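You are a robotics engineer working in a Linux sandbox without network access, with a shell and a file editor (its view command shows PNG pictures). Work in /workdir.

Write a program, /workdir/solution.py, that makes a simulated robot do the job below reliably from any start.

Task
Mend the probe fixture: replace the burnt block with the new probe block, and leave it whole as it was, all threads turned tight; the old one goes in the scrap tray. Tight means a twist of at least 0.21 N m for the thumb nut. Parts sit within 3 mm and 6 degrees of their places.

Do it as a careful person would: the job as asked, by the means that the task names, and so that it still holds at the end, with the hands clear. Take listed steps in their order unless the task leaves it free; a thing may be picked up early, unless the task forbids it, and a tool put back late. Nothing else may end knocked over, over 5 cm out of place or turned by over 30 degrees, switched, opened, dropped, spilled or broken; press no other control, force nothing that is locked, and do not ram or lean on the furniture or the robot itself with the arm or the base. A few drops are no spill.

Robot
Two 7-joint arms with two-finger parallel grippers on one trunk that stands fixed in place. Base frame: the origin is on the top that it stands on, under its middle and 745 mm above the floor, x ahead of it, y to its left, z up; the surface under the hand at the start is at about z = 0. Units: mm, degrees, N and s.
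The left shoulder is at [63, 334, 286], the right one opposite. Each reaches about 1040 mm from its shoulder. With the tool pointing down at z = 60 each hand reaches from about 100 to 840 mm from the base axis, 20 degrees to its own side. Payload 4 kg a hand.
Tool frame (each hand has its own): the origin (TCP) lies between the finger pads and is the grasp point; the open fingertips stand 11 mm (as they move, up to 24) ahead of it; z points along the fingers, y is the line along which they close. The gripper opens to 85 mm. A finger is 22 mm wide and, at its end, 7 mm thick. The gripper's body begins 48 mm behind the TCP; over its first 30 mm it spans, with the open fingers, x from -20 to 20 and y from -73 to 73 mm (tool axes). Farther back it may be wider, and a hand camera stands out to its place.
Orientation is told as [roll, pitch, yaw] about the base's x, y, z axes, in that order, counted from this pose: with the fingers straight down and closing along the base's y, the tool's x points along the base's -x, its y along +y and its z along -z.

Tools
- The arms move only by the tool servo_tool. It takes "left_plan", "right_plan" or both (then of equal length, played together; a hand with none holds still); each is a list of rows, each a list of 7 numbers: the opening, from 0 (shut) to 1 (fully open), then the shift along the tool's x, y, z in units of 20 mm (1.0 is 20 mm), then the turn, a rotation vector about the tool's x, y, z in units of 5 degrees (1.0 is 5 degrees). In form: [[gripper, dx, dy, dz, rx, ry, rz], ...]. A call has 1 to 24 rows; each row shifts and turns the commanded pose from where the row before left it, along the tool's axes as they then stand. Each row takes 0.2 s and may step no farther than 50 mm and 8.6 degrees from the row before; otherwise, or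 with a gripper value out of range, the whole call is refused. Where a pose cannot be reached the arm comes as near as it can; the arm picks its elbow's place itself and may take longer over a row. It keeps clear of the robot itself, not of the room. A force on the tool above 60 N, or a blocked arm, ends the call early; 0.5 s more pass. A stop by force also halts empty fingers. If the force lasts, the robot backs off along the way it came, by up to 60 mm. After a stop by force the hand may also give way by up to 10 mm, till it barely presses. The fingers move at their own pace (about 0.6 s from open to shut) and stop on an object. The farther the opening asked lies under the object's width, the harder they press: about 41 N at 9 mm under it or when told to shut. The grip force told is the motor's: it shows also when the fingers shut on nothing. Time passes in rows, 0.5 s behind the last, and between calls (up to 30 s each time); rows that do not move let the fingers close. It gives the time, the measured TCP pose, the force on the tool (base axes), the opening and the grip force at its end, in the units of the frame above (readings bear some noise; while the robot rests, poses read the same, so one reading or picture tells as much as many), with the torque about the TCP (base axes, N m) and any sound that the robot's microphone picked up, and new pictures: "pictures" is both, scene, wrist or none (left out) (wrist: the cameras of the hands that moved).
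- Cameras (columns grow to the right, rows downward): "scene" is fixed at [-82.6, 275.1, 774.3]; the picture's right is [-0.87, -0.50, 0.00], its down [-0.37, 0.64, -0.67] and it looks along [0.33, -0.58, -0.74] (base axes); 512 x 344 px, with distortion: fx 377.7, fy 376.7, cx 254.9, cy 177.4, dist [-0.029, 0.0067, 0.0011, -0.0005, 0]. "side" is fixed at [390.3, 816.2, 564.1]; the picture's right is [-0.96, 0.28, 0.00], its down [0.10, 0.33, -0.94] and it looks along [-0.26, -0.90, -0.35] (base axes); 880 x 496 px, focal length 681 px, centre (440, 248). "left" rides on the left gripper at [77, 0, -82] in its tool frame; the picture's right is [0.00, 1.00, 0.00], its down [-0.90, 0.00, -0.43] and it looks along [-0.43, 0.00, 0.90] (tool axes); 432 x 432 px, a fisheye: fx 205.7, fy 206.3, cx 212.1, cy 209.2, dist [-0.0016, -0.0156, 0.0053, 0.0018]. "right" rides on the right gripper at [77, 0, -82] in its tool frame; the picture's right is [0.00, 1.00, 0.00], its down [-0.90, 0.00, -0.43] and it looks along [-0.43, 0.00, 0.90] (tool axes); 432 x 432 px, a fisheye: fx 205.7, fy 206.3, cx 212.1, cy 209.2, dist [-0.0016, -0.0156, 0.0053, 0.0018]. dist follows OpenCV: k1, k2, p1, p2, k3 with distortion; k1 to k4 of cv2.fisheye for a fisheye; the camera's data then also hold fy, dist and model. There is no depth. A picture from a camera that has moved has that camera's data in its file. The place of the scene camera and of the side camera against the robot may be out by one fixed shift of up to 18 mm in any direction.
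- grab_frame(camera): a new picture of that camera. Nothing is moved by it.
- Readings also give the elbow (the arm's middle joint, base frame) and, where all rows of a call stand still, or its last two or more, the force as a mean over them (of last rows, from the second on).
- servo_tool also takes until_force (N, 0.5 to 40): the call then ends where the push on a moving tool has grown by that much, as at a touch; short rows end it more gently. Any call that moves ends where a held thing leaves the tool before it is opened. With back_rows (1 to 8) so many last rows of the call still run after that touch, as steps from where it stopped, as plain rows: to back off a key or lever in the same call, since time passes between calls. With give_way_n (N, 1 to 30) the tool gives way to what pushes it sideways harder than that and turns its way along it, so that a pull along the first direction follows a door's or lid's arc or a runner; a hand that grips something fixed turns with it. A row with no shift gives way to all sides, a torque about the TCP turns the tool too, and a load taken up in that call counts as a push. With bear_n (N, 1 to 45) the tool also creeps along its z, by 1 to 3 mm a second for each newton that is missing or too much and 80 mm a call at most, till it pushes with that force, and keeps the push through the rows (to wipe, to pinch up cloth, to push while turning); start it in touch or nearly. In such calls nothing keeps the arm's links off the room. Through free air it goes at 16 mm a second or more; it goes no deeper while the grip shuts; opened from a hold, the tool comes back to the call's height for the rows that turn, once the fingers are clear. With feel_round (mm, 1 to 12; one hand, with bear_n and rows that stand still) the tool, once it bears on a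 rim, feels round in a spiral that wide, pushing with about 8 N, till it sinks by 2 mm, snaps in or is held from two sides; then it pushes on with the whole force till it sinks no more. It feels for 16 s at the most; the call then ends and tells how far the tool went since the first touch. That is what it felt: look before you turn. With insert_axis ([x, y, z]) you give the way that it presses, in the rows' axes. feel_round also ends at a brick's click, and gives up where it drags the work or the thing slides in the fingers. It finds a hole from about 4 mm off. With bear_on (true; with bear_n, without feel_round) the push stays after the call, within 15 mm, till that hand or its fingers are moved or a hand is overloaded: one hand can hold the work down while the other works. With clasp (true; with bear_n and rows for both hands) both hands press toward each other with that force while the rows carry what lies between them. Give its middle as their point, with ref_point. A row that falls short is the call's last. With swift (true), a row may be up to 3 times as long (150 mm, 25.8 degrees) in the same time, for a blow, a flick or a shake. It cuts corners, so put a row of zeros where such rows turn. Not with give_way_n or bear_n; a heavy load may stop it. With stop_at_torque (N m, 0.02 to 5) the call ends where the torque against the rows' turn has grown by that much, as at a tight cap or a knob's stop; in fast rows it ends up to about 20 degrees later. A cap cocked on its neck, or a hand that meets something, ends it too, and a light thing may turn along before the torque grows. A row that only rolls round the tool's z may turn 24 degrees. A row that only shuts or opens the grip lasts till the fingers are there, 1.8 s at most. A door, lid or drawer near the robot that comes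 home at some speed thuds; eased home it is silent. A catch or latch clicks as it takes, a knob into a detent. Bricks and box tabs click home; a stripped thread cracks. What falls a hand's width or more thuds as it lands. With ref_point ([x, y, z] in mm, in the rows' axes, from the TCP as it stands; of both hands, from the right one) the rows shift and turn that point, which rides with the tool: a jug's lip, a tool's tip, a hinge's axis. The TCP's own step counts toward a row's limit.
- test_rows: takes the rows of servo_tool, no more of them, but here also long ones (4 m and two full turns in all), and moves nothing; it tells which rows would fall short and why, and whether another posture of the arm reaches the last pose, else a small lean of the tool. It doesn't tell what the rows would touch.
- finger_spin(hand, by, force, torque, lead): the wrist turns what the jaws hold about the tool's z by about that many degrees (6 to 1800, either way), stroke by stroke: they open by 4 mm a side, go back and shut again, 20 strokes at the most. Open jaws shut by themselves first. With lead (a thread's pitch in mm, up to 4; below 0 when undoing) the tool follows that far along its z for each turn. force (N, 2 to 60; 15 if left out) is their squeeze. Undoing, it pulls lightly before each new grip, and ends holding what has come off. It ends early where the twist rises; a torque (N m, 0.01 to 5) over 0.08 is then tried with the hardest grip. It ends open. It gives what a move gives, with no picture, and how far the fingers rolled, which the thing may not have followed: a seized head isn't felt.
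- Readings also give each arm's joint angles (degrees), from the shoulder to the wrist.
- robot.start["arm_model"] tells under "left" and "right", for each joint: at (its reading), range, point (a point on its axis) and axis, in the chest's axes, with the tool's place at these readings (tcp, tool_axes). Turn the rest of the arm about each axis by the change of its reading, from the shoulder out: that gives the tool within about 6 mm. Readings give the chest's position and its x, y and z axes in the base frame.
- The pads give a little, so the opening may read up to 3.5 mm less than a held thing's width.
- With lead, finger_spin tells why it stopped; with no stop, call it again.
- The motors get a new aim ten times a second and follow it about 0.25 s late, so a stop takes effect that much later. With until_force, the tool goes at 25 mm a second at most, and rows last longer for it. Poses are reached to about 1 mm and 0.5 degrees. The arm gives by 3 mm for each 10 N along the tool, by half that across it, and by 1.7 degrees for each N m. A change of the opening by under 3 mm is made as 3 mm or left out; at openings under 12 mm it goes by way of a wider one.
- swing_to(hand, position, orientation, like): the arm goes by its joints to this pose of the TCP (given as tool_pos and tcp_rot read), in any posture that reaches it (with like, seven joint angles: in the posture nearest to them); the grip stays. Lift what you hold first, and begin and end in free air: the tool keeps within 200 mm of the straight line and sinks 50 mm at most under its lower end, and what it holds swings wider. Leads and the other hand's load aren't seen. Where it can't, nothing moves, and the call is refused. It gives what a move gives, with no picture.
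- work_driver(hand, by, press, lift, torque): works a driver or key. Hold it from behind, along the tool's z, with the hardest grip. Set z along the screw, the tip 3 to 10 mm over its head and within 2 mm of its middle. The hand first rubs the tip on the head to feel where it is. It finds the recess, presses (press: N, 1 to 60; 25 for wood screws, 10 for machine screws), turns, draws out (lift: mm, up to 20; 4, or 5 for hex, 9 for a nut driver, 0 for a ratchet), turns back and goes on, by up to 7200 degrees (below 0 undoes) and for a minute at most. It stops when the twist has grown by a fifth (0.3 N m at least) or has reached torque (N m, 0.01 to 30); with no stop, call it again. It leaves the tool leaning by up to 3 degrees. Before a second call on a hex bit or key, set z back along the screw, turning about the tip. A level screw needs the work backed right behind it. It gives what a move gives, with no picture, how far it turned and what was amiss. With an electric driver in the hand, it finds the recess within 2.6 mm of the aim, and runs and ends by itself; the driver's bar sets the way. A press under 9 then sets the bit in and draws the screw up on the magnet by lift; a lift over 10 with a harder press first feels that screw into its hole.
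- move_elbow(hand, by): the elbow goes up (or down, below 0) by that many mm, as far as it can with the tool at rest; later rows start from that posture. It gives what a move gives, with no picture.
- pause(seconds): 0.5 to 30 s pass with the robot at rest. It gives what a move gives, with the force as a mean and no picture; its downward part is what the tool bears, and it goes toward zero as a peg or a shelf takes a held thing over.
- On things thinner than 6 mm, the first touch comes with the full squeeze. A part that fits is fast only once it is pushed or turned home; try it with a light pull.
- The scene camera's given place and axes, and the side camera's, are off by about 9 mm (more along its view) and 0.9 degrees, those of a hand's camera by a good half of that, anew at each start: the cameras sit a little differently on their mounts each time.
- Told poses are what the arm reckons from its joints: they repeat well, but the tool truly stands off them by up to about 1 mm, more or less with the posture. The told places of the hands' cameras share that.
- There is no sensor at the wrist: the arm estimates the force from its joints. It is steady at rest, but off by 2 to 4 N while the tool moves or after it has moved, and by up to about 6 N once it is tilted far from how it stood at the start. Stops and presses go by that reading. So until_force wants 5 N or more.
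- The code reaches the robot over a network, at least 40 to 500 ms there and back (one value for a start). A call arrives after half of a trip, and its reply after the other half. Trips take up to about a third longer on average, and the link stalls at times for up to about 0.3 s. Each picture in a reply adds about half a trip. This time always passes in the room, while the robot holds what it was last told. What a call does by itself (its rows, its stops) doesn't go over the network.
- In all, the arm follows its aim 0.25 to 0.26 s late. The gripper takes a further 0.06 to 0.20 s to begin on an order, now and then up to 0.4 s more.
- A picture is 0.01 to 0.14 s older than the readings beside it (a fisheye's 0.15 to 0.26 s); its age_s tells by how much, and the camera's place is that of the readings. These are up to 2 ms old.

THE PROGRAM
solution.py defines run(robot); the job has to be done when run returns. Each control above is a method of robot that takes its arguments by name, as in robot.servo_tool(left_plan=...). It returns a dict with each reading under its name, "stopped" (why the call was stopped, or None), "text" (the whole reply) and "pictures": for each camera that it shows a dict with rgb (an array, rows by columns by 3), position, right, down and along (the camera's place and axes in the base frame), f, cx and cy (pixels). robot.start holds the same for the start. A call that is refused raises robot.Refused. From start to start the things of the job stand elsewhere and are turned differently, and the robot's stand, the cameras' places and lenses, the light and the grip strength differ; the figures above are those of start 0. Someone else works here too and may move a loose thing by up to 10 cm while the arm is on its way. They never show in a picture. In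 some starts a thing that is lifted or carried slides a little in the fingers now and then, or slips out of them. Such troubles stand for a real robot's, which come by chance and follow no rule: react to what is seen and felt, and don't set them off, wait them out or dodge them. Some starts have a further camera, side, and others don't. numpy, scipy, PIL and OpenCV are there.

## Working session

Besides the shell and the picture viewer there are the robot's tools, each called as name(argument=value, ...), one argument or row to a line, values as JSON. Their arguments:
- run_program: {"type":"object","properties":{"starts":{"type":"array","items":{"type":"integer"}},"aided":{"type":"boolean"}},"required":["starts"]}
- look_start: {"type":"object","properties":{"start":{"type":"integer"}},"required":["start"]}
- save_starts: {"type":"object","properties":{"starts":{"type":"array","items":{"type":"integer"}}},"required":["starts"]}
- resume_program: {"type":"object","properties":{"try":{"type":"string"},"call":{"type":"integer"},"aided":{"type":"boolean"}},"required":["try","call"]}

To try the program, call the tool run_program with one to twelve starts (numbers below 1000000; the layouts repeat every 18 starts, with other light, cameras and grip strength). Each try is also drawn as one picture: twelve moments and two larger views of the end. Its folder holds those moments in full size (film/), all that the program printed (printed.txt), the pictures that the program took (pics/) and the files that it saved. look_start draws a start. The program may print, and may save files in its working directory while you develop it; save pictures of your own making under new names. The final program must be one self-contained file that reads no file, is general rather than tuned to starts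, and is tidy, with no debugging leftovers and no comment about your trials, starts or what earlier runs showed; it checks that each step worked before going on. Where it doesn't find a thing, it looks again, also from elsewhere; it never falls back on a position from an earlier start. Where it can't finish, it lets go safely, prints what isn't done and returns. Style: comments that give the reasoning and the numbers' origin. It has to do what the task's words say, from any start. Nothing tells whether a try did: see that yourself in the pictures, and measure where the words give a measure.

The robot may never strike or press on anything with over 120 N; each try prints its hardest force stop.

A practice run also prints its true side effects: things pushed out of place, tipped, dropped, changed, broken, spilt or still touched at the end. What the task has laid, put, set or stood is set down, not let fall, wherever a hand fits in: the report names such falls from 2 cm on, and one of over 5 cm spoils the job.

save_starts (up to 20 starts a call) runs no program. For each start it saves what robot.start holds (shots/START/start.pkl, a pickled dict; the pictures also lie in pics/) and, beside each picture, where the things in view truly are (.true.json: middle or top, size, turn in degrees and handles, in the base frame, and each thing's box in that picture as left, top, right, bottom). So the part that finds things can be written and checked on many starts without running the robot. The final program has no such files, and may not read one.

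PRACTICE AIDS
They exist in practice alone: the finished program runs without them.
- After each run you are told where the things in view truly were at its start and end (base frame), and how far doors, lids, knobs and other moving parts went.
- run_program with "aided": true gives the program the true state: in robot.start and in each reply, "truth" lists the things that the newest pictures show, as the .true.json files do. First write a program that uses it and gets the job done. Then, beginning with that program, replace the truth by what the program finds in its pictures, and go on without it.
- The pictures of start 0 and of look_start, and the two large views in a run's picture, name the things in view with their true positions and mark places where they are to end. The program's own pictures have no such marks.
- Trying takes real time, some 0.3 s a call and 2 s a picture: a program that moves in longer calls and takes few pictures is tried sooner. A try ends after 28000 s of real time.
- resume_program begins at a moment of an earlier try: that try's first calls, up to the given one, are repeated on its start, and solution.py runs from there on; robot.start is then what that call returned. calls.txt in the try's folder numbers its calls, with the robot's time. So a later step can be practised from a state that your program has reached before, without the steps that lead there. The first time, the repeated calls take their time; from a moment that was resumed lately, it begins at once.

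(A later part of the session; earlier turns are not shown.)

```bash
cd /workdir && cat src/p5_arm.py src/p4_room.py
```

```text
# ---------------------------------------------------------------------------------------------
# Moving an arm.

UPPER_ARM, FOREARM, WRIST = 420.8, 314.4, 309.5  # from the arm model; the last is wrist to TCP
FULL_OPENING = 85.0
CAMERA = np.array([77.0, 0.0, -82.0])  # in tool axes


class Trouble(Exception):
    """A step did not work out. It may be tried again."""


class Link:
    """Calls the robot's controls and keeps the newest readings."""

    def __init__(self, robot):
        self.robot, self.readings = robot, dict(robot.start)

    def __call__(self, control, **arguments):
        try:
            reply = getattr(self.robot, control)(**arguments)
        except self.robot.Refused as refusal:
            raise Trouble(f"{control} was refused: {refusal}") from None
        self.readings.update(reply)
        return reply


def between(start, keys, step, angle):
    """Poses along the way through the keys, at most a step and an angle apart."""
    poses = []
    for key in keys:
        distance, rotation = start.gap(key)
        count = max(1, int(np.ceil(max(distance / step, rotation / angle))))
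        poses += [start.toward(key, i / count) for i in range(1, count + 1)]
        start = key
    return poses


class Arm:
    def __init__(self, link, name):
        self.link, self.name, self.side = link, name, 1 if name == "left" else -1
        self.shoulder = np.add(link.readings["chest position"], link.readings["arm_model"][name]["point"][1])
        self.mount = np.zeros(6)  # the camera's true place against its told one
        self.calibrated = False
        self.aim = self.pose      # the commanded pose, from which rows count
        self.opening = FULL_OPENING
        self.parked = False
        self.wall = np.inf        # how far the wall on its side is from the shoulder

    def reading(self, key):
        return self.link.readings[f"{self.name}_{key}"]

    @property
    def pose(self):
        return Pose(self.reading("tool_pos"), Rotation.from_euler("xyz", self.reading("tcp_rot"), degrees=True).as_matrix() @ DOWN)

    @property
    def width(self):
        return self.reading("grip_width")

    def wrist(self, pose):
        return pose.p - WRIST * pose.R[..., 2] - self.shoulder

    def twist(self, pose):
        """About the last joint's angle: zero with the camera pointing away from the shoulder."""
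        return wrap(pose.yaw - bearing(self.wrist(pose)))

    def heading(self, pose):
        """The tool's yaw, counted so that a turn between two never takes the last joint through its stop."""
        return bearing(self.wrist(pose)) + self.twist(pose)

    def elbow_room(self, pose):
        """How far the elbow, 60 in radius, stays from the wall. As the tool rolls it swings up to 60 degrees aside."""
        length = np.clip(norm(self.wrist(pose)), 200, 730)
        x, y, z = np.moveaxis(self.wrist(pose), -1, 0) / length
        along = (UPPER_ARM ** 2 - FOREARM ** 2 + length ** 2) / (2 * length)
        aside = np.sqrt(UPPER_ARM ** 2 - along ** 2) * (0.87 * np.abs(x) - 0.5 * self.side * y * z) / np.hypot(x, y)
        return self.wall - 60 - self.side * y * along - aside

    def berth(self, pose):
        """How far the hand is from where the robot stops it for its own body, or the elbow from the wall.

        With its camera the hand is about a circle 22 off its axis, whose middle test_rows keeps 130
        from an arm's base, 95 from an upper arm and 78 from the mast's foot.
        """
        middle, z = (pose.p + 22 * pose.R[..., 0] - 100 * pose.R[..., 2])[..., :2], pose.p[..., 2]
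        to_arm = norm(np.abs(middle) - np.abs(self.shoulder[:2])) - np.where(z < 250, 130, 95)
        return np.min([to_arm, norm(middle) - np.where(z < 100, 78, 0), self.elbow_room(pose)], 0)

    def in_range(self, pose):
        """The elbow's range lets the wrist be 254 to 722 from the shoulder; it is kept from behind the mast.

        The last joint ends at 175 degrees, of which 25 are left for the elbow's swing.
        """
        wrist = self.wrist(pose)
        return (np.abs(norm(wrist) - 488) <= 234) & (wrist[..., 0] > -100) & (np.abs(self.twist(pose)) <= 150)

    def strain(self, pose):
        """Small where the arm is at ease, infinite where it can't be. The berth is an estimate, so 8 less may be tried."""
        stretch, twist, berth = (norm(self.wrist(pose)) - 488) / 234, self.twist(pose) / 150, self.berth(pose)
        strain = 3 * stretch ** 8 + 2 * twist ** 4 + np.maximum(3 - berth, 0) / 6
        return np.where((berth > -8) & self.in_range(pose), strain, np.inf)[()]

    def arc(self, start, goal):
        """Keys of the straight way from pose to pose, a quarter turn apart at most."""
        heading = self.heading(start)
        if abs(self.twist(start)) > 155:  # near the stop, the forearm tells on which side of it the joint is
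            forearm = bearing(self.shoulder + self.wrist(start) - self.reading("elbow"))
            heading = forearm + wrap(start.yaw - forearm)
        yaw = self.heading(goal) - heading
        count = int(abs(yaw) / 90) + 1
        return [start.toward(goal.spun(-yaw), i / count).spun(yaw * i / count) for i in range(1, count + 1)]

    def rows(self, poses):
        steps = [a.inverse() @ b for a, b in zip([self.aim, *poses], poses)]
        return [[self.opening / FULL_OPENING, *(step.p / 20).tolist(), *(turn_of(step.R) / 5).tolist()] for step in steps]

    def still(self, count=1):
        return [[self.opening / FULL_OPENING, 0, 0, 0, 0, 0, 0]] * count

    def obstacle(self, keys):
        """Asks the robot: the index of the first of these poses that it can't get to, or None."""
        moves = [i for i, before in enumerate([self.aim, *keys[:-1]]) if max(before.gap(keys[i])) > 0.1]
        text = self.link("test_rows", **{f"{self.name}_plan": self.rows([keys[i] for i in moves])})["text"] if moves else ""
        short = re.search(r"row (\d+)", text)
        return moves[int(short[1]) - 1] if short else None

    def play(self, rows, **options):
        """Runs rows and gives the reason if they were stopped."""
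        self.parked = False
        for batch in (rows[i:i + 24] for i in range(0, len(rows), 24)):
            stopped = self.link("servo_tool", **{f"{self.name}_plan": batch}, **options)["stopped"]
            for row in batch:
                self.aim = self.aim.nudged(np.multiply(row[1:], [20, 20, 20, 5, 5, 5]))
            distance, angle = self.aim.gap(self.pose)
            if stopped or distance > 12 or angle > 4:  # the robot then commands the pose that it reached
                self.aim = self.pose
                return stopped or "the arm fell short"
        return None

    def follow(self, keys, step=45):
        """Goes through free air, in rows at least a tenth under the robot's limit of 50 mm and 8.6 degrees.

        The commanded pose isn't told, and half a degree of error in it makes 4 mm over a long way.
        So its estimate is drawn toward the pose reached, and a miss is made up for.
        """
        for way in (keys, keys[-1:], keys[-1:]):
            stopped = self.play(self.rows(between(self.aim, way, step, 7.8)) + self.still())
            if stopped:
                raise Trouble(stopped)
            self.aim = self.aim.toward(self.pose, 0.25)
            if self.pose.gap(keys[-1])[0] < 2:
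                return
            self.aim = Pose(self.pose.p, self.aim.R)
        raise Trouble("the arm fell short")

    def raise_elbow(self):
        """The elbow sinks as the tool rolls to and fro. It is 60 in radius, and the leaflet 265 high."""
        if (height := self.reading("elbow")[2]) < 440:
            self.link("move_elbow", hand=self.name, by=500 - height)

    def feel_to(self, goal, force):
        """Moves slowly to a pose. True if a touch of this force ended it sooner."""
        stopped = self.play(self.rows(between(self.aim, [goal], 4, 8)), until_force=force)
        if stopped and "as much as was asked" not in stopped:
            raise Trouble(stopped)
        return bool(stopped)

    def press(self, **options):
        """Bears down with 8 N, as deep as that takes the tool."""
        self.play(self.still(4), bear_n=8, **options)
        self.aim = self.pose

    def grip(self, opening):
        self.opening = float(np.clip(opening, 0, FULL_OPENING))
        self.play(self.still(2))

    def roll(self, angle, rise=0.0, step=23.5):
        """Rows that turn a downward tool anticlockwise as seen from above, and raise it."""
        count = max(1, int(np.ceil(abs(angle) / step)))
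        return [[self.opening / FULL_OPENING, 0, 0, -rise / count / 20, 0, 0, -angle / count / 5]] * count

    def look(self):
        return View(self.link("grab_frame", camera=self.name)["pictures"][self.name], self)

    def park(self):
        """Leans the upper arm back by 18 degrees and holds the hand high and to the side.

        That lets the other hand work right next to this arm's base. The forearm swings out as
        far as keeps the hand, 100 in radius, 70 from the wall.
        """
        swing = np.degrees(np.arcsin(np.clip((self.wall - 170) / FOREARM, 0, 0.65)))
        elbow = self.shoulder + turn([0, -18, 0]) @ (UPPER_ARM * UP)
        wrist = elbow + turn([0, 0, self.side * swing]) @ turn([0, -20, 0]) @ [FOREARM, 0, 0]
        reply = self.link("swing_to", hand=self.name, position=(wrist - WRIST * UP).tolist(),
                          orientation=[0.0, 0.0, float(wrap(self.side * swing + 180))],
                          like=[0.0, -18.0, float(swing), 88.0, 0.0, 110.0, 0.0])
        self.aim, self.parked = self.pose, True
        if reply["stopped"]:
            raise Trouble(reply["stopped"])


class Roadmap:
    """Ways from one pose to another through a coarse grid of poses. Low and short ones come first."""

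    def __init__(self, arm, room, heights, load, start, goal):
        self.arm, self.room, self.heights, self.load = arm, room, heights, load
        ends, low = (start, goal), min(start.p[2], goal.p[2])
        nodes = [end.moved(rise * UP) for rise in (0, 20, 45, 80, 130, 200) for end in ends]
        columns = len(nodes)
        ys, twists = [end.p[1] for end in ends], [arm.twist(end) for end in ends]
        grid = itertools.product(range(110, 351, 60), np.arange(min(ys) - 140, max(ys) + 141, 70))
        for place in [*np.linspace(start.p[:2], goal.p[:2], 5), *grid]:
            for end, twist in zip(ends * 2, [*twists, np.mean(twists) - 45, np.mean(twists) + 45]):
                pose = Pose([*place, low], end.R).spun(bearing(place - arm.shoulder[:2]) + twist - end.yaw)
                lowest = low + max(10 - room.clearance(heights, load, pose), 0)
                # 135 clears the fixture with a part in the hand, and 345 the leaflet.
                nodes += [pose.at_height(z) for z in sorted({lowest, max(lowest, 135), max(lowest, 345)})]
        self.berth = min(4, arm.berth(start), arm.berth(goal)) - 1
        usable = self.reachable(Pose.stack(nodes))
        self.nodes = [node for i, node in enumerate(nodes) if usable[i] or i < columns]
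        nodes = Pose.stack(self.nodes)
        length, headings = norm(nodes.p[:, None] - nodes.p), arm.heading(nodes)
        height = (nodes.p[:, None, 2] + nodes.p[:, 2]) / 2 - low
        self.cost = 40 + length * (1 + height / 300) + 0.7 * np.abs(headings[:, None] - headings)
        if len(load) > 1:  # a part is best carried low and over bare mat, where a fall does least harm
            space = ndimage.distance_transform_edt(heights[1] == 0) * room.CELL
            risk = np.clip(1 - space / (norm(load[1][:, :2]).max() + 20), 0, 1)
            under = [room.read(risk, share * nodes.p[:, None] + (1 - share) * nodes.p) for share in (0.1, 0.3, 0.5, 0.7, 0.9)]
            self.cost += length * (height / 40 + 3 * np.mean(under, 0))
        length[:columns, :columns] = 0
        self.cost[length > 300] = np.inf
        self.to_goal = csgraph.dijkstra(self.cost, indices=1)
        self.clear = {(0, i) for i in range(2, columns, 2)}  # straight up is clear from wherever the hand is

    def reachable(self, poses):
        return self.arm.in_range(poses) & (self.arm.berth(poses) > self.berth)

    def passable(self, i, j):
        keys = [self.nodes[i], *self.arm.arc(self.nodes[i], self.nodes[j])]
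        for a, b in zip(keys, keys[1:]):
            count = int(max(np.divide(a.gap(b), (10, 6)))) + 1
            way = a.toward(b, np.arange(1, count + 1) / count)
            if not self.reachable(way).all() or self.room.clearance(self.heights, self.load, way).min() < 5:
                return False
        return True

    def search(self):
        """The legs of a way as pairs of nodes, or None. It is A*, checking a leg only when it is needed."""
        spent, came_from = {0: 0.0}, {}
        for _ in range(1500):
            done = list(spent)
            total = np.array(list(spent.values()))[:, None] + self.cost[done] + 1.3 * self.to_goal
            total[:, done] = np.inf
            row, j = np.unravel_index(np.argmin(total), total.shape)
            i = done[row]
            if total[row, j] == np.inf:
                break
            if (i, j) in self.clear or self.passable(i, j):
                self.clear.add((i, j))
                spent[j], came_from[j] = spent[i] + self.cost[i, j], i
            else:
                self.cost[i, j] = np.inf
            if 1 in spent:
                legs = [(came_from[1], 1)]
                while legs[0][0] != 0:
                    legs.insert(0, (came_from[legs[0][0]], legs[0][0]))
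                return legs
        return None

    def way(self, before=(), then=()):
        """Keys of a way that the robot confirms, also with the keys before it and those after it; or None."""
        for _ in range(8):
            legs = self.search()
            if legs is None:
                break
            arcs = [self.arm.arc(self.nodes[i], self.nodes[j]) for i, j in legs]
            # The arm lags and would cut a corner, so it rests there for a row.
            keys, owners = zip(*[(key, leg) for leg, arc in zip(legs, arcs) for key in [*arc, arc[-1]]][:-1])
            short = self.arm.obstacle([*before, *keys, *then])
            if short is None:
                return list(keys)
            if not 0 <= short - len(before) < len(keys):
                break
            i, j = owners[short - len(before)]
            self.cost[i if j == 1 else slice(None), j] = np.inf
        return None


# ---------------------------------------------------------------------------------------------
# The room: where the mat is bare, and how high things stand.

class Room:
    """A height map of the bench, made from where pictures show the mat and where they never do."""

    CELL = 4.0
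    TALLEST = 280.0  # the leaflet is 265 high
    SLOPE = 2.9      # it is a tent that leans away from the robot, up 265 in 96

    def __init__(self, shoulders):
        self.cells = np.stack(np.meshgrid(np.arange(-160, 760, self.CELL), np.arange(-1000, 1000, self.CELL), 0,
                                          indexing="ij"), -1)[:, :, 0]
        x, y = self.cells[..., 0], self.cells[..., 1]
        self.seen, self.pale = np.zeros(x.shape, bool), np.zeros(x.shape, bool)
        # The robot's mast with foot and bracket, and its arms' bases, each with 5 mm to spare.
        self.robot = np.where((x < 72) & (np.abs(y) < 40), 126.0, np.where(np.hypot(x, y) < 57, 95.0, 0.0))
        self.robot[(x < 15) & (np.abs(y) < 28)] = 700
        for shoulder in shoulders:
            self.robot[norm(self.cells[..., :2] - shoulder[:2]) < 55] = 220
        self.snug = self.fixed = self.bench = self.bare = self.openness = self.walls = None

    def distance(self, shape, pose):
        return shape.outside(flat(*pose.p, pose.yaw).inverse()(self.cells))

    def take_in(self, view, bodies):
        """Adds a picture. bodies are the (shape, pose) of known things, which hide only mat."""
        labels, _ = ndimage.label(view.classes["green"])
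        mat = (labels > 0) & (np.bincount(labels.ravel())[labels] > 300)  # green specks may be print
        for shape, pose in bodies:
            mat |= view.cover(pose(shape.hull), 4) & ~view.classes["pale"]
            self.seen |= self.distance(shape, pose) < 6
        pixels = view.project(self.cells)
        self.seen |= view.sample(mat & view.clear, pixels) > 0.9
        self.pale |= view.sample(view.classes["pale"] & view.clear, pixels) > 0.9

        x, y = self.cells[..., 0], self.cells[..., 1]
        xs, ys = x[self.seen.sum(1) > 20, 0], y[0, self.seen.sum(0) > 20]
        if len(xs) == 0 or len(ys) == 0:
            return
        self.walls = (ys.min(), ys.max())  # walls stand right behind the mat's far edge and ends
        inside = (x <= xs.max()) & (y >= ys.min()) & (y <= ys.max())
        hidden = ndimage.binary_opening(~self.seen, np.ones((3, 3))) & (x > xs.min())
        # Mat shows under the tent's ends, so all that lies behind a large hidden patch counts as
        # covered, widening by a cell in three for a leaflet that stands askew. Nearer than 160
        # the mat is hidden by the robot itself, or by something low.
        large = ndimage.binary_opening(hidden & inside & (x > 160), np.ones((8, 8)))
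        large = ndimage.binary_dilation(large, iterations=4, mask=hidden)
        depth = np.zeros(x.shape)
        for row in range(1, len(depth)):
            before = ndimage.maximum_filter1d(depth[row - 1], 3 if row % 3 == 0 else 1)
            depth[row] = np.where((before > 0) | large[row], before + self.CELL, 0)
        top = np.maximum(np.minimum(self.SLOPE * depth, self.TALLEST), 45.0 * hidden)
        carton = large & ~ndimage.binary_dilation(self.pale, iterations=4)  # 100 high, with upright sides
        self.snug = np.where(inside, np.maximum(top, 105.0 * carton), 2000.0)
        self.fixed = ndimage.maximum_filter(self.snug, 5)  # the same with a margin of 8
        self.bench = inside & (x > xs.min())
        self.bare = (self.fixed == 0) & (self.robot == 0) & (x > xs.min() + 25)  # well off the bench's edge
        self.openness = ndimage.distance_transform_edt((self.fixed < 60) & (self.robot == 0) & (x > xs.min())) * self.CELL

    def heights(self, bodies):
        """Height maps for a hand and for what it holds, with these things, each 4 mm larger than it is.

        The robot keeps its hands off its own body, but doesn't see what they hold.
        """
        heights = self.fixed.copy()
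        for shape, pose in bodies:
            d = self.distance(shape, pose)
            solid = (d < 4) & (d > -TRAY_WALL - 4) if shape is TRAY else d < 4
            heights[solid] = np.maximum(heights[solid], pose(shape.hull)[:, 2].max() + 4)
        return heights, np.maximum(heights, self.robot)

    def leeway(self, bodies):
        """For each cell, how far the bare mat reaches around it."""
        bare = self.bare.copy()
        for shape, pose in bodies:
            bare &= self.distance(shape, pose) > 0
        return ndimage.distance_transform_edt(bare) * self.CELL

    def read(self, grid, points):
        index = np.round((points[..., :2] - self.cells[0, 0, :2]) / self.CELL).astype(int)
        return grid[np.clip(index[..., 0], 0, grid.shape[0] - 1), np.clip(index[..., 1], 0, grid.shape[1] - 1)]

    def in_sight(self, camera):
        """The cells of the bench where nothing tall hides a part from this place, seen at most 60 degrees aslant."""
        tall, sight = np.maximum(self.snug, self.robot), self.bench & (norm(camera - self.cells) < 2 * camera[2])
        for z in range(50, int(min(camera[2], self.TALLEST)), 20):
            sight &= self.read(tall, self.cells + (camera - self.cells) * (z - 15) / (camera[2] - 15)) < z
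        return sight

    def clearance(self, heights, load, pose):
        """How far a load is above the height maps. It is the hand's points and those of what it holds."""
        placed = [pose(points) for points in load]
        return np.min([(points[..., 2] - self.read(grid, points)).min(-1) for grid, points in zip(heights, placed)], 0)
```

```bash
cd /workdir && cat src/p1_geom.py src/p2_shapes.py src/p3_vision.py
```

```text
"""Mends the probe fixture.

Both thumb nuts and the guide plate are taken off and laid on the mat, the burnt block goes into
the scrap tray, and the new block, the plate and the nuts go on in that order, the nuts turned
tight. One arm works at a time. Every part is measured from close by before it is gripped and again
in the fingers before it is put down; one that has been moved or has slipped out is looked for.
"""

import collections
import contextlib
import functools
import itertools
import operator
import re

import cv2
import numpy as np
from scipy import ndimage
from scipy.sparse import csgraph
from scipy.spatial.transform import Rotation

# ---------------------------------------------------------------------------------------------
# Geometry. Millimetres and degrees, in the robot's base frame unless said otherwise.

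DOWN = np.diag([-1.0, 1.0, -1.0])  # the tool's axes at roll = pitch = yaw = 0
UP = np.array([0.0, 0.0, 1.0])
first = operator.itemgetter(0)
debug = lambda *a: None


def turn(vector):
    """Rotation matrix of a rotation vector."""
    return Rotation.from_rotvec(vector, degrees=True).as_matrix()


def turn_of(matrix):
    return Rotation.from_matrix(matrix).as_rotvec(degrees=True)


def wrap(angle, period=360.0):
    return (angle + period / 2) % period - period / 2


def bearing(vector):
    return np.degrees(np.arctan2(vector[..., 1], vector[..., 0]))


def norm(vectors):
    return np.linalg.norm(vectors, axis=-1)


class Pose:
    """A frame: p is its origin and the columns of R are its axes. Both may be stacks of many."""

    def __init__(self, p=(0, 0, 0), R=np.eye(3)):
        self.p, self.R = np.array(p, float), np.array(R, float)

    def __matmul__(self, other):
        return Pose(self.p + self.R @ other.p, self.R @ other.R)

    def __call__(self, points):
        return np.asarray(points, float) @ self.R.swapaxes(-1, -2) + (self.p if self.p.ndim == 1 else self.p[:, None])

    @staticmethod
    def stack(poses):
        return Pose([pose.p for pose in poses], [pose.R for pose in poses])

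    def inverse(self):
        return Pose(-self.R.T @ self.p, self.R.T)

    def moved(self, shift):
        return Pose(self.p + shift, self.R)

    def at_height(self, z):
        return Pose([self.p[0], self.p[1], z], self.R)

    def spun(self, angle):
        """Turned about the vertical through its origin."""
        return Pose(self.p, turn([0, 0, angle]) @ self.R)

    def nudged(self, six):
        """Shifted along and turned about its own axes."""
        return self @ Pose(six[:3], turn(six[3:]))

    def toward(self, other, share):
        shift, rotation = (np.multiply.outer(share, way) for way in (other.p - self.p, turn_of(self.R.T @ other.R)))
        return Pose(self.p + shift, self.R @ turn(rotation))

    def gap(self, other):
        """Distance and angle to another pose."""
        return float(norm(other.p - self.p)), float(norm(turn_of(self.R.T @ other.R)))

    @property
    def yaw(self):
        """Heading of the x axis, read off the y axis so that it holds for a leaning tool too."""
        return wrap(bearing(self.R[..., 1]) - np.copysign(90, self.R[..., 2, 2]))

    @property
    def tilt(self):
        return float(np.degrees(np.arccos(np.clip(self.R[2, 2], -1, 1))))


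def flat(x, y, z, yaw):
    return Pose([x, y, z], turn([0, 0, yaw]))


def hand_down(x, y, z, yaw, lean=0.0):
    """Tool pose with the fingers down and the camera standing out toward yaw.

    A positive lean tips the wrist toward the camera's side; the fingers still close level.
    """
    return Pose([x, y, z], turn([0, 0, yaw]) @ turn([0, lean, 0]) @ np.diag([1.0, -1.0, -1.0]))


def box_points(low, high, step):
    """Points on the faces of a box, at most a step apart."""
    axes = [np.linspace(a, b, int(np.ceil(abs(b - a) / step)) + 1) for a, b in zip(low, high)]
    grid = np.stack(np.meshgrid(*axes, indexing="ij"), -1).reshape(-1, 3)
    return grid[((grid == low) | (grid == high)).any(1)]


def robust_fit(residuals, spread, scale, start=0.0):
    """Parameters that make the residuals small; each is held to zero by its prior spread.

    Residuals well over scale count little (Cauchy weights), so a few false edges do no harm.
    """
    spread = np.asarray(spread, float)
    x, free = np.zeros(len(spread)) + start, np.flatnonzero(spread)
    for _ in range(6):
        r = residuals(x)
        J = np.column_stack([(residuals(x + 0.01 * np.eye(len(x))[i]) - r) / 0.01 for i in free])
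        w = 1 / (scale ** 2 + r ** 2)
        prior = spread[free] ** -2.0
        x[free] -= np.linalg.solve(J.T @ (w[:, None] * J) + np.diag(prior), J.T @ (w * r) + prior * x[free])
    return x


# ---------------------------------------------------------------------------------------------
# The parts and the hand. Sizes and heights are those of the fixture's parts as measured.

STUD_X = 62.0      # the two studs stand this far from the fixture's middle
STUD_TOP = 63.0    # their tips, which are narrower than the thread below
NUT_PITCH = 1.25
NUT_TRAVEL = 2200  # degrees from tight to free
TRAY_FLOOR = 4.0
TRAY_WALL = 6.0


class Shape:
    """An upright box or disc with its origin in the middle of its underside.

    colour names its pixel class. Each of its contrasts weighs red, green and blue so that the shape is
    brighter than something it may be seen against. reach is its height with what sticks out of its top.
    """

    def __init__(self, size, colour=None, contrasts=(), reach=None, disc=False, holes=()):
        self.size, self.colour, self.contrasts, self.disc = np.array(size, float), colour, contrasts, disc
        self.height, self.reach = size[2], reach or size[2]
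        self.half = self.size[:2] / 2
        self.hull = box_points([*-self.half, 0], [*self.half, self.reach], 12)
        self.symmetry = range(0, 360, 30 if disc else 180)  # turns that leave it as it was
        # Points on the edges of the top, and the normals that point off it. The sides are too
        # dark to be told from the mat.
        rim = self.circle(0, self.half[0], 28) if disc else self.rectangle(*self.half)
        edges = rim + [(point, -out) for x in holes for point, out in self.circle(x, 4.3, 14)]
        self.points = np.array([point for point, _ in edges]) + self.height * UP
        self.points[len(rim):, 2] = self.reach if disc else self.height
        self.normals = np.array([out for _, out in edges])
        # A box's long sides fit also when it is shifted along them, and a nut's rim also when it
        # is upside down. So the ends and the hole are judged apart.
        self.telling = np.arange(len(edges)) >= len(rim) if disc else np.abs(self.normals[:, 0]) > 0.5
        # Points just inside and just outside the rim.
        self.inner, self.outer = ((self.points + way * self.normals)[:len(rim):2] for way in (-2.5, 3))

    @staticmethod
    def circle(x, radius, count):
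        outs = [np.array([np.cos(a), np.sin(a), 0]) for a in np.arange(count) * 2 * np.pi / count]
        return [(radius * out + [x, 0, 0], out) for out in outs]

    @staticmethod
    def rectangle(a, b):
        along = [np.linspace(3 - h, h - 3, int(h / 2.5)) for h in (a, b)]
        return ([(np.array([x, s * b, 0]), np.array([0.0, s, 0])) for s in (-1, 1) for x in along[0]]
                + [(np.array([s * a, y, 0]), np.array([s, 0.0, 0])) for s in (-1, 1) for y in along[1]])

    def outside(self, points):
        """How far points of its own frame lie outside its footprint; below zero they are inside."""
        if self.disc:
            return norm(points[..., :2]) - self.half[0]
        d = np.abs(points[..., :2]) - self.half
        return norm(np.maximum(d, 0)) + np.minimum(d.max(-1), 0)


BASE = Shape((200, 100, 12), "blue", [(-0.4, -0.4, 1.2)])
BLOCK = Shape((150, 40, 16), "cream", [(1, -0.2, -0.2)], reach=30, holes=(-STUD_X, STUD_X))
PLATE = Shape((150, 48, 10), "white", [(1, -0.2, -0.2)], holes=(-STUD_X, STUD_X))
NUT = Shape((30, 30, 16), "yellow", [(1, 0, -1.05), (1.2, -0.5, -0.3)], disc=True, holes=(0,))  # dull, or in glare
# A nut has a collar under its head. Upside down the head lies lower, and the collar lifts the hole.
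NUT_OVER = Shape((30, 30, 10.5), NUT.colour, NUT.contrasts, reach=16, disc=True, holes=(0,))
NUT_RIM = Shape((10.5, 29, 29), NUT.colour)  # its head as it stands on a flat, with the collar toward x
# Points and normals all over NUT_OVER, one for each 30 mm2: the sides of head and collar, and their faces.
NUT_SKIN, NUT_FACING = np.swapaxes([(point + z * UP, up * UP if up else out) for radius, z, count, up in (
    (15, 2.6, 16, 0), (15, 7.9, 16, 0), (8, 13.2, 8, 0), (12.5, 0, 14, -1), (7, 0, 8, -1), (12, 10.5, 16, 1), (6.3, 16, 6, 1))
    for point, out in Shape.circle(0, radius, count)], 0, 1)
TRAY = Shape((200, 120, 40), "yellow", [(1.2, -0.5, -0.5)])
PEDESTAL = Shape((144, 27, 24))  # it stands on the base and bears the block
STUD = Shape((9, 9, STUD_TOP), disc=True)
NUTS = (NUT, NUT_OVER, NUT_RIM)
SEAT = {BLOCK: 24.0, PLATE: 40.0, **dict.fromkeys(NUTS, 50.0)}  # the height of each part's underside on the fixture


def headroom(points, bodies, margin=1.5):
    """How high the points are over those (shape, pose) bodies that they are above or next to."""
    least = np.inf
    for shape, pose in bodies:
        local = pose.inverse()(points)
        d = shape.outside(local)
        over = (d < margin) & (d > (-TRAY_WALL - margin if shape is TRAY else -np.inf))
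        least = min(least, local[over, 2].min(initial=np.inf) - shape.reach)
    return least


def fingertip(width):
    """How far the fingertips stand ahead of the TCP: they swing on 57 mm links as they close."""
    return 24.3 - 57 + np.sqrt(57 ** 2 - ((width - 13) / 2) ** 2)


def hand_boxes(width):
    """The hand in tool axes as boxes (low corner, high corner), with the fingers this far apart."""
    y, tip = width / 2, fingertip(width)
    boxes = [([-20, -25, -78], [20, 25, -54]),       # palm
             ([-42, -55, -160], [42, 55, -72]),      # gripper body
             ([-75, -20, -115], [-42, 20, -70]),     # box on the far side
             ([42, -22, -140], [95, 22, -66]),       # hand camera
             ([42, -48, -185], [88, 48, -135]),      # the arm's own camera
             ([-50, -50, -260], [50, 50, -160]),     # wrist tube
             ([-70, -70, -370], [70, 70, -260])]     # wrist joint
    for low, high in (([-11, y, tip - 38], [11, y + 8, tip]),               # pad
                      ([-16, y, -48], [16, y + 26, tip - 38]),              # links
                      ([-20, 25, -78], [20, 62 + y / 4, -48])):             # knuckle
        boxes += [(low, high), ([low[0], -high[1], low[2]], [high[0], -low[1], high[2]])]
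    return boxes


@functools.cache
def hand_points(width):
    """Points on the hand; on the fingers they are so close that no stud passes between them."""
    return np.vstack([box_points(low, high, 8 if high[2] > 0 else 12 if high[2] > -100 else 30)
                      for low, high in hand_boxes(width)])


def load_of(shape, grip):
    """Points on the hand and on what it holds, in tool axes."""
    return [hand_points(shape.size[1]), grip.inverse()(shape.hull)]


class Thing:
    """A part or the tray, with its pose and its place.

    The place is "fixture", "tray" or "mat" for a thing that lies there as it should, "stud" for a
    nut that is on its thread but not tight, "astray" for a part that has fallen onto something or
    stands on edge, "hand" while it is held and None while it is lost.
    """

    def __init__(self, name, shape, home=None):
        self.name, self.shape, self.home = name, shape, home
        self.pose = self.place = None
        self.stud = 0.0       # a nut's place along the fixture
        self.grip = None      # while it is held: the tool's pose in the thing's frame
        self.direct = False   # whether that grip serves to take it home
        self.stops = []       # where it was picked up without getting home from there
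        self.unfit = set()    # arms that turned out to have no room to work on it


# ---------------------------------------------------------------------------------------------
# Seeing. Only the hand cameras are used: they come close, and their errors can be measured.

MAT = np.array([0.58, 1.0, 0.67])  # the mat's red, green and blue; pictures are balanced to it
MOUNT_SPREAD = [4, 4, 4, 0.5, 0.5, 0.5]  # the task gives 5 mm and half a degree for a hand camera
Edges = collections.namedtuple("Edges", "shape pixels normals found visible")


class View:
    """A fisheye picture from an arm's camera, balanced and sorted into colour classes."""

    def __init__(self, picture, arm):
        self.arm, self.lens, self.tool, self.width = arm, picture, arm.pose, arm.width
        axes = np.column_stack([picture[key] for key in ("right", "down", "along")])
        self.told = Pose(picture["position"], Rotation.from_matrix(axes).as_matrix())
        rgb = picture["rgb"].astype(np.float32) + 2
        smooth = cv2.GaussianBlur(rgb, (0, 0), 0.8)
        greenish = (smooth[..., 1] > 1.2 * smooth[..., ::2].max(-1)) & (smooth[..., 1] > 30)
        gain = MAT / (np.median(smooth[greenish], 0) if greenish.sum() > 500 else 100 * MAT)
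        self.rgb = (rgb * gain).astype(np.float32)
        r, g, b = np.moveaxis(np.log(smooth * gain), -1, 0)
        red, blue = r - g, b - g
        # Log ratios to green: mat -0.54 and -0.40, base -0.18 and 0.11, block 0.07 and -0.30,
        # plate 0.01 and -0.07, tray and nuts 0.21 and -1.2. The limits lie between them. Brass
        # that mirrors the mat is no longer red, but still lacks blue.
        self.classes = {"green": (red < -0.2) & (blue < -0.13) & (g > -1.3),
                        "blue": (red < -0.03) & (blue > -0.03) & (g > -0.7),
                        "cream": (red > -0.07) & (blue > -0.65) & (blue < -0.12) & (g > 0),
                        "white": (np.abs(red) < 0.12) & (blue > -0.2) & (g > 0.25),
                        "yellow": (red > -0.03) & (blue < -0.5) & (g > -0.8) | (blue < -0.7),
                        "pale": (np.abs(red) < 0.18) & (np.abs(blue + 0.1) < 0.18) & (g > -0.2)}
        self.bleached = self.classes["white"] | self.classes["cream"]  # as glare leaves any part's top
        rows, columns = np.indices(g.shape)
        self.clear = np.hypot(rows - g.shape[0] / 2, columns - g.shape[1] / 2) < 0.485 * g.shape[0]
        boxes = hand_boxes(self.width)
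        for low, high in boxes[:2] + boxes[-6:]:
            self.clear &= ~self.cover(self.tool(box_points(low, high, 20)), 2)

    @property
    def camera(self):
        return self.told.nudged(self.arm.mount)

    def project(self, points, camera=None):
        x, y, z = np.moveaxis((camera or self.camera).inverse()(points), -1, 0)
        radius = np.hypot(x, y) + 1e-9
        angle = np.arctan2(radius, z)
        bent = angle * np.polyval([*self.lens["dist"][::-1], 1], np.minimum(angle, 1.3) ** 2) / radius
        return np.stack([self.lens["cx"] + self.lens["f"] * x * bent, self.lens["cy"] + self.lens["fy"] * y * bent], -1)

    def cover(self, points, grow):
        """The pixels that a convex body hides, and so many more around them."""
        mask = np.zeros(self.rgb.shape[:2], np.uint8)
        cv2.fillConvexPoly(mask, cv2.convexHull(np.round(self.project(points)).astype(np.int32)), 1)
        return cv2.dilate(mask, cv2.getStructuringElement(cv2.MORPH_ELLIPSE, (2 * grow + 1,) * 2)) > 0

    @staticmethod
    def sample(image, pixels):
        columns, rows = np.moveaxis(pixels, -1, 0)
        return ndimage.map_coordinates(image.astype(np.float32), [rows, columns], order=1)

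    def covers(self, bodies, grow=2):
        """The pixels that these (shape, pose) bodies take up."""
        return functools.reduce(np.logical_or, [self.cover(pose(shape.hull), grow) for shape, pose in bodies], ~self.clear)


def find_edges(view, shape, pose, search, contrast):
    """The shape's edges in a picture, within so many pixels of where the pose puts them.

    Gives for each of the shape's edge points the pixel found, the edge's normal there, whether it
    was found and whether it is in view.
    """
    points = shape.points
    pixels = view.project(pose(points))
    tangent = view.project(pose(points + 0.5 * np.cross(UP, shape.normals))) - pixels
    normal = tangent[:, ::-1] * [1, -1] / norm(tangent)[:, None]
    normal *= np.sign((normal * (view.project(pose(points + 0.5 * shape.normals)) - pixels)).sum(1))[:, None]
    steps = np.arange(-search - 1.5, search + 1.6, 0.5)
    line = pixels[:, None] + steps[:, None] * normal[:, None]
    profile = view.sample(view.rgb @ np.float32(contrast), line)
    drop = profile[:, :-4] - profile[:, 4:]  # over 2 pixels, about the blur of an edge
    steps = steps[2:-2]
    best = np.argmax((drop * np.exp(-(steps / search) ** 2))[:, 1:-1], 1) + 1
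    before, peak, after = (drop[np.arange(len(best)), best + i] for i in (-1, 0, 1))
    offset = steps[best] + 0.25 * np.clip((after - before) / np.maximum(2 * peak - before - after, 1e-6), -2, 2)
    visible = view.sample(view.clear, pixels) > 0.9
    found = visible & (peak > 0.1) & (np.abs(offset) < search)  # the mat's grain makes drops under 0.05
    return Edges(shape, pixels + offset[:, None] * normal, normal, found, visible)


def edge_errors(view, edges, pose, camera):
    """How many pixels the pose puts each edge that was found outside of where it was found."""
    return ((view.project(pose(edges.shape.points), camera) - edges.pixels) * edges.normals).sum(1)[edges.found]


def agreement(edges, errors):
    """The share of the edges in view that a fit explains: of the telling ones or the others, whichever is less."""
    telling = edges[0].shape.telling
    visible, good = np.array([e.visible for e in edges]), np.array([e.found for e in edges])
    good[good] = np.abs(errors) < 1.2
    return float(min(good[:, group].sum() / max(visible[:, group].sum(), 12) for group in (telling, ~telling)))


def fit_pose(views, shape, pose, spread, searches=(6, 3, 2)):
    """Lays the shape's edges on those in the pictures.

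    spread says how free each of the pose's six ways is. Gives the pose, and the share of the
    edges in view that it explains.
    """
    fits = [fit_edges(views, shape, pose, spread, searches, contrast) for contrast in shape.contrasts]
    return max(fits, key=lambda fit: fit[1], default=(pose, 0.0))


def fit_edges(views, shape, pose, spread, searches, contrast):
    cameras = [view.camera for view in views]
    # From close by a millimetre is more than a pixel, and the first search reaches as many of those.
    zoom = max(1, *(view.lens["f"] / norm(camera.p - pose.p) for view, camera in zip(views, cameras)))
    for search in (zoom * searches[0], *searches) if zoom > 1.2 else searches:
        edges = [find_edges(view, shape, pose, search, contrast) for view in views]

        def errors(x):  # the last parameter takes up a halo, which widens bright things in a picture
            placed = pose.nudged(x[:6])
            return np.concatenate([edge_errors(v, e, placed, c) + x[6] for v, e, c in zip(views, edges, cameras)])

        if sum(e.found.sum() for e in edges) < 12:
            return pose, 0.0
        x = robust_fit(errors, [*spread, 0.1], max(0.5, search / 5))
        agree = agreement(edges, errors(x))
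        pose = pose.nudged(x[:6])
    return pose, agree


def match(view, shape, z, centre, radius, ignore=None, count=1):
    """Likely level poses, best first, of a shape whose underside is at z and that lies on the mat.

    The picture is projected onto the plane of the shape's top. A place scores for the shape's
    colour inside its outline and for bare mat around it, which sets the real parts apart from
    their pictures on the white leaflet. The score is 1 at best.
    """
    cell = 1.5 if shape.disc else 3.0
    gap = 10 if shape is TRAY else 2  # the tray's tall side may show beyond its rim
    extent = int((radius + norm(shape.half) + gap + 10) / cell)
    span = np.arange(-extent, extent + 1) * cell
    plane = np.stack([*np.meshgrid(span + centre[0], span + centre[1], indexing="ij"),
                      np.full((len(span),) * 2, z + shape.height)], -1)
    pixels = view.project(plane)
    seen = view.sample(view.clear if ignore is None else view.clear & ~ignore, pixels)
    own, green = view.classes[shape.colour], view.classes["green"]
    if shape is not BASE and shape is not TRAY:
        own = np.maximum(own, 0.6 * view.bleached)
    own, green = view.sample(own, pixels), view.sample(green, pixels)
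    inside, around = np.float32(seen * (own - green - 0.5 * np.clip(1 - own - green, 0, 1))), np.float32(seen * (2 * green - 1 - own))
    size = int((norm(shape.half) + gap + 10) / cell)
    local = np.stack([*np.meshgrid(*[np.arange(-size, size + 1) * cell] * 2, indexing="ij"), np.zeros((2 * size + 1,) * 2)], -1)
    yaws = [0] if shape.disc else np.arange(0, 180, 5)
    scores = []
    for yaw in yaws:
        d = shape.outside(local @ turn([0, 0, yaw]))
        # Only a band along the rim counts: the middle holds pins, a window or another part.
        body, ring = np.float32((d < -1) & (d > (-16 if shape is BASE else -10))), np.float32((d > gap) & (d < gap + 10))
        scores.append(cv2.matchTemplate(inside, body / body.sum(), cv2.TM_CCORR) * 0.6
                      + cv2.matchTemplate(around, ring / ring.sum(), cv2.TM_CCORR) * 0.4)
    scores, middles = np.array(scores), plane[size:-size, size:-size]
    best, found = scores.max(0), []
    for _ in range(count):
        at = np.unravel_index(np.argmax(best), best.shape)
        found.append((float(best[at]), flat(*middles[at][:2], z, yaws[np.argmax(scores[:, at[0], at[1]])])))
        best[norm(middles - middles[at]) < shape.size[1]] = -9
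    return found


def filling(view, image, shape, poses):
    """How well a shape in each of these poses fills the colour in a picture; about 1 at best.

    Of a box only the top shows its colour. A nut shows it all over, so there it is summed over the outline.
    """
    if shape.disc:
        sight = np.einsum("nij,ni->nj", poses.R, view.camera.p - poses.p)
        shown = np.maximum(sight / norm(sight)[:, None] @ NUT_FACING.T, 0)
        return (shown * view.sample(image, view.project(poses(NUT_SKIN)))).sum(1) / 23
    inner, outer = (view.sample(image, view.project(poses(points))).mean(1) for points in (shape.inner, shape.outer))
    return (2 * inner - outer) / 3


def locate(views, evidence, shape, centre):
    """The pose, at any height and lean, in which a shape best fills its colour in pictures from several sides.

    evidence holds an image for each: 1 for the colour, -1 for any other and 0 where that tells
    nothing. Random poses near the centre are scored, and the best are varied less and less. Also
    gives the best one's score.
    """
    random, lean = np.random.default_rng(0), 180 if shape.disc else 20
    tries = [*centre[:2], 38, 0, 0, 0] + random.uniform(-1, 1, (8000, 6)) * [45, 45, 34, lean, lean, 90]
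    for jitter in (8, 6, 5, 4, 3, 2, 1.5, 1, 0.7, 0.5):
        R = Rotation.from_euler("xyz", tries[:, 3:], degrees=True).as_matrix()
        poses = Pose(tries[:, :3] - R[..., 2] * shape.height / 2, R)
        score = np.mean([filling(view, cv2.GaussianBlur(image, (0, 0), 0.5 + jitter / 2), shape, poses)
                         for view, image in zip(views, evidence)], 0)
        sunk = np.maximum(-poses(NUT_SKIN if shape.disc else shape.inner * [1, 1, 0])[..., 2].min(1), 0)
        order = np.argsort(sunk / 30 - score)[:40]
        steps = jitter * np.repeat([0.5, 6] if shape.disc else [1, 1], 3)
        tries = np.vstack([tries[order], np.repeat(tries[order], 25, 0) + steps * random.normal(size=(1000, 6))])
    return Pose(poses.p[order[0]], R[order[0]]), float(score[order[0]])


def measure(view, shape, pose, searches=(6, 3, 2)):
    """The pose of a level shape whose height is known, and the share of its edges that agree.

    Its size in the picture is left free, so that an error in the camera's place doesn't pull at its
    ends. From close by that size tells the error along the view, and the arm's camera is corrected.
    """
    fitted, agree = fit_pose([view], shape, pose, [8, 8, 3, 0, 0, 8], searches)
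    ray = fitted(shape.height * UP) - view.camera.p
    slide = ray * (pose.p[2] - fitted.p[2]) / ray[2]
    if agree > 0.7 and shape in (BASE, BLOCK, PLATE) and norm(ray) < 190 and norm(slide) < 8:
        view.arm.mount[:3] += 0.6 * slide @ view.camera.R
        debug("depth", np.round(slide[2], 1))
    return fitted.moved(slide), agree


def calibrate(views, fixture, doubt):
    """The fixture's pose, from the outline of its base in one camera's pictures from several sides.

    The camera's mounting error turns with the hand while the base stays, so the same fit finds that
    error too; it is kept in the arm. doubt is how far the pose given may be out. Also gives the share
    of the edges that agree.
    """
    poses = [fit_pose([view], BASE, match(view, BASE, 0, fixture.p, 25)[0][1], [8, 8, 8, 1, 1, 3])[0] for view in views]
    poses = [pose.spun(180) if abs(wrap(pose.yaw - fixture.yaw)) > 90 else pose for pose in poses]
    x = 0.0
    for scale in (3.0, 1.0, 0.5, 0.4):
        edges = [find_edges(view, BASE, pose, 2.5, BASE.contrasts[0]) for view, pose in zip(views, poses)]

        def errors(x):
            return np.concatenate([edge_errors(view, e, fixture.nudged(x[:6]), view.told.nudged(x[7:])) + x[6]
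                                   for view, e in zip(views, edges)])

        x = robust_fit(errors, [doubt, doubt, 0, 0, 0, doubt / 4, 0.3, *MOUNT_SPREAD], scale, x)
        poses = [fixture.nudged(x[:6])] * len(views)
        views[0].arm.mount = x[7:]
    return poses[0], agreement(edges, errors(x))
```

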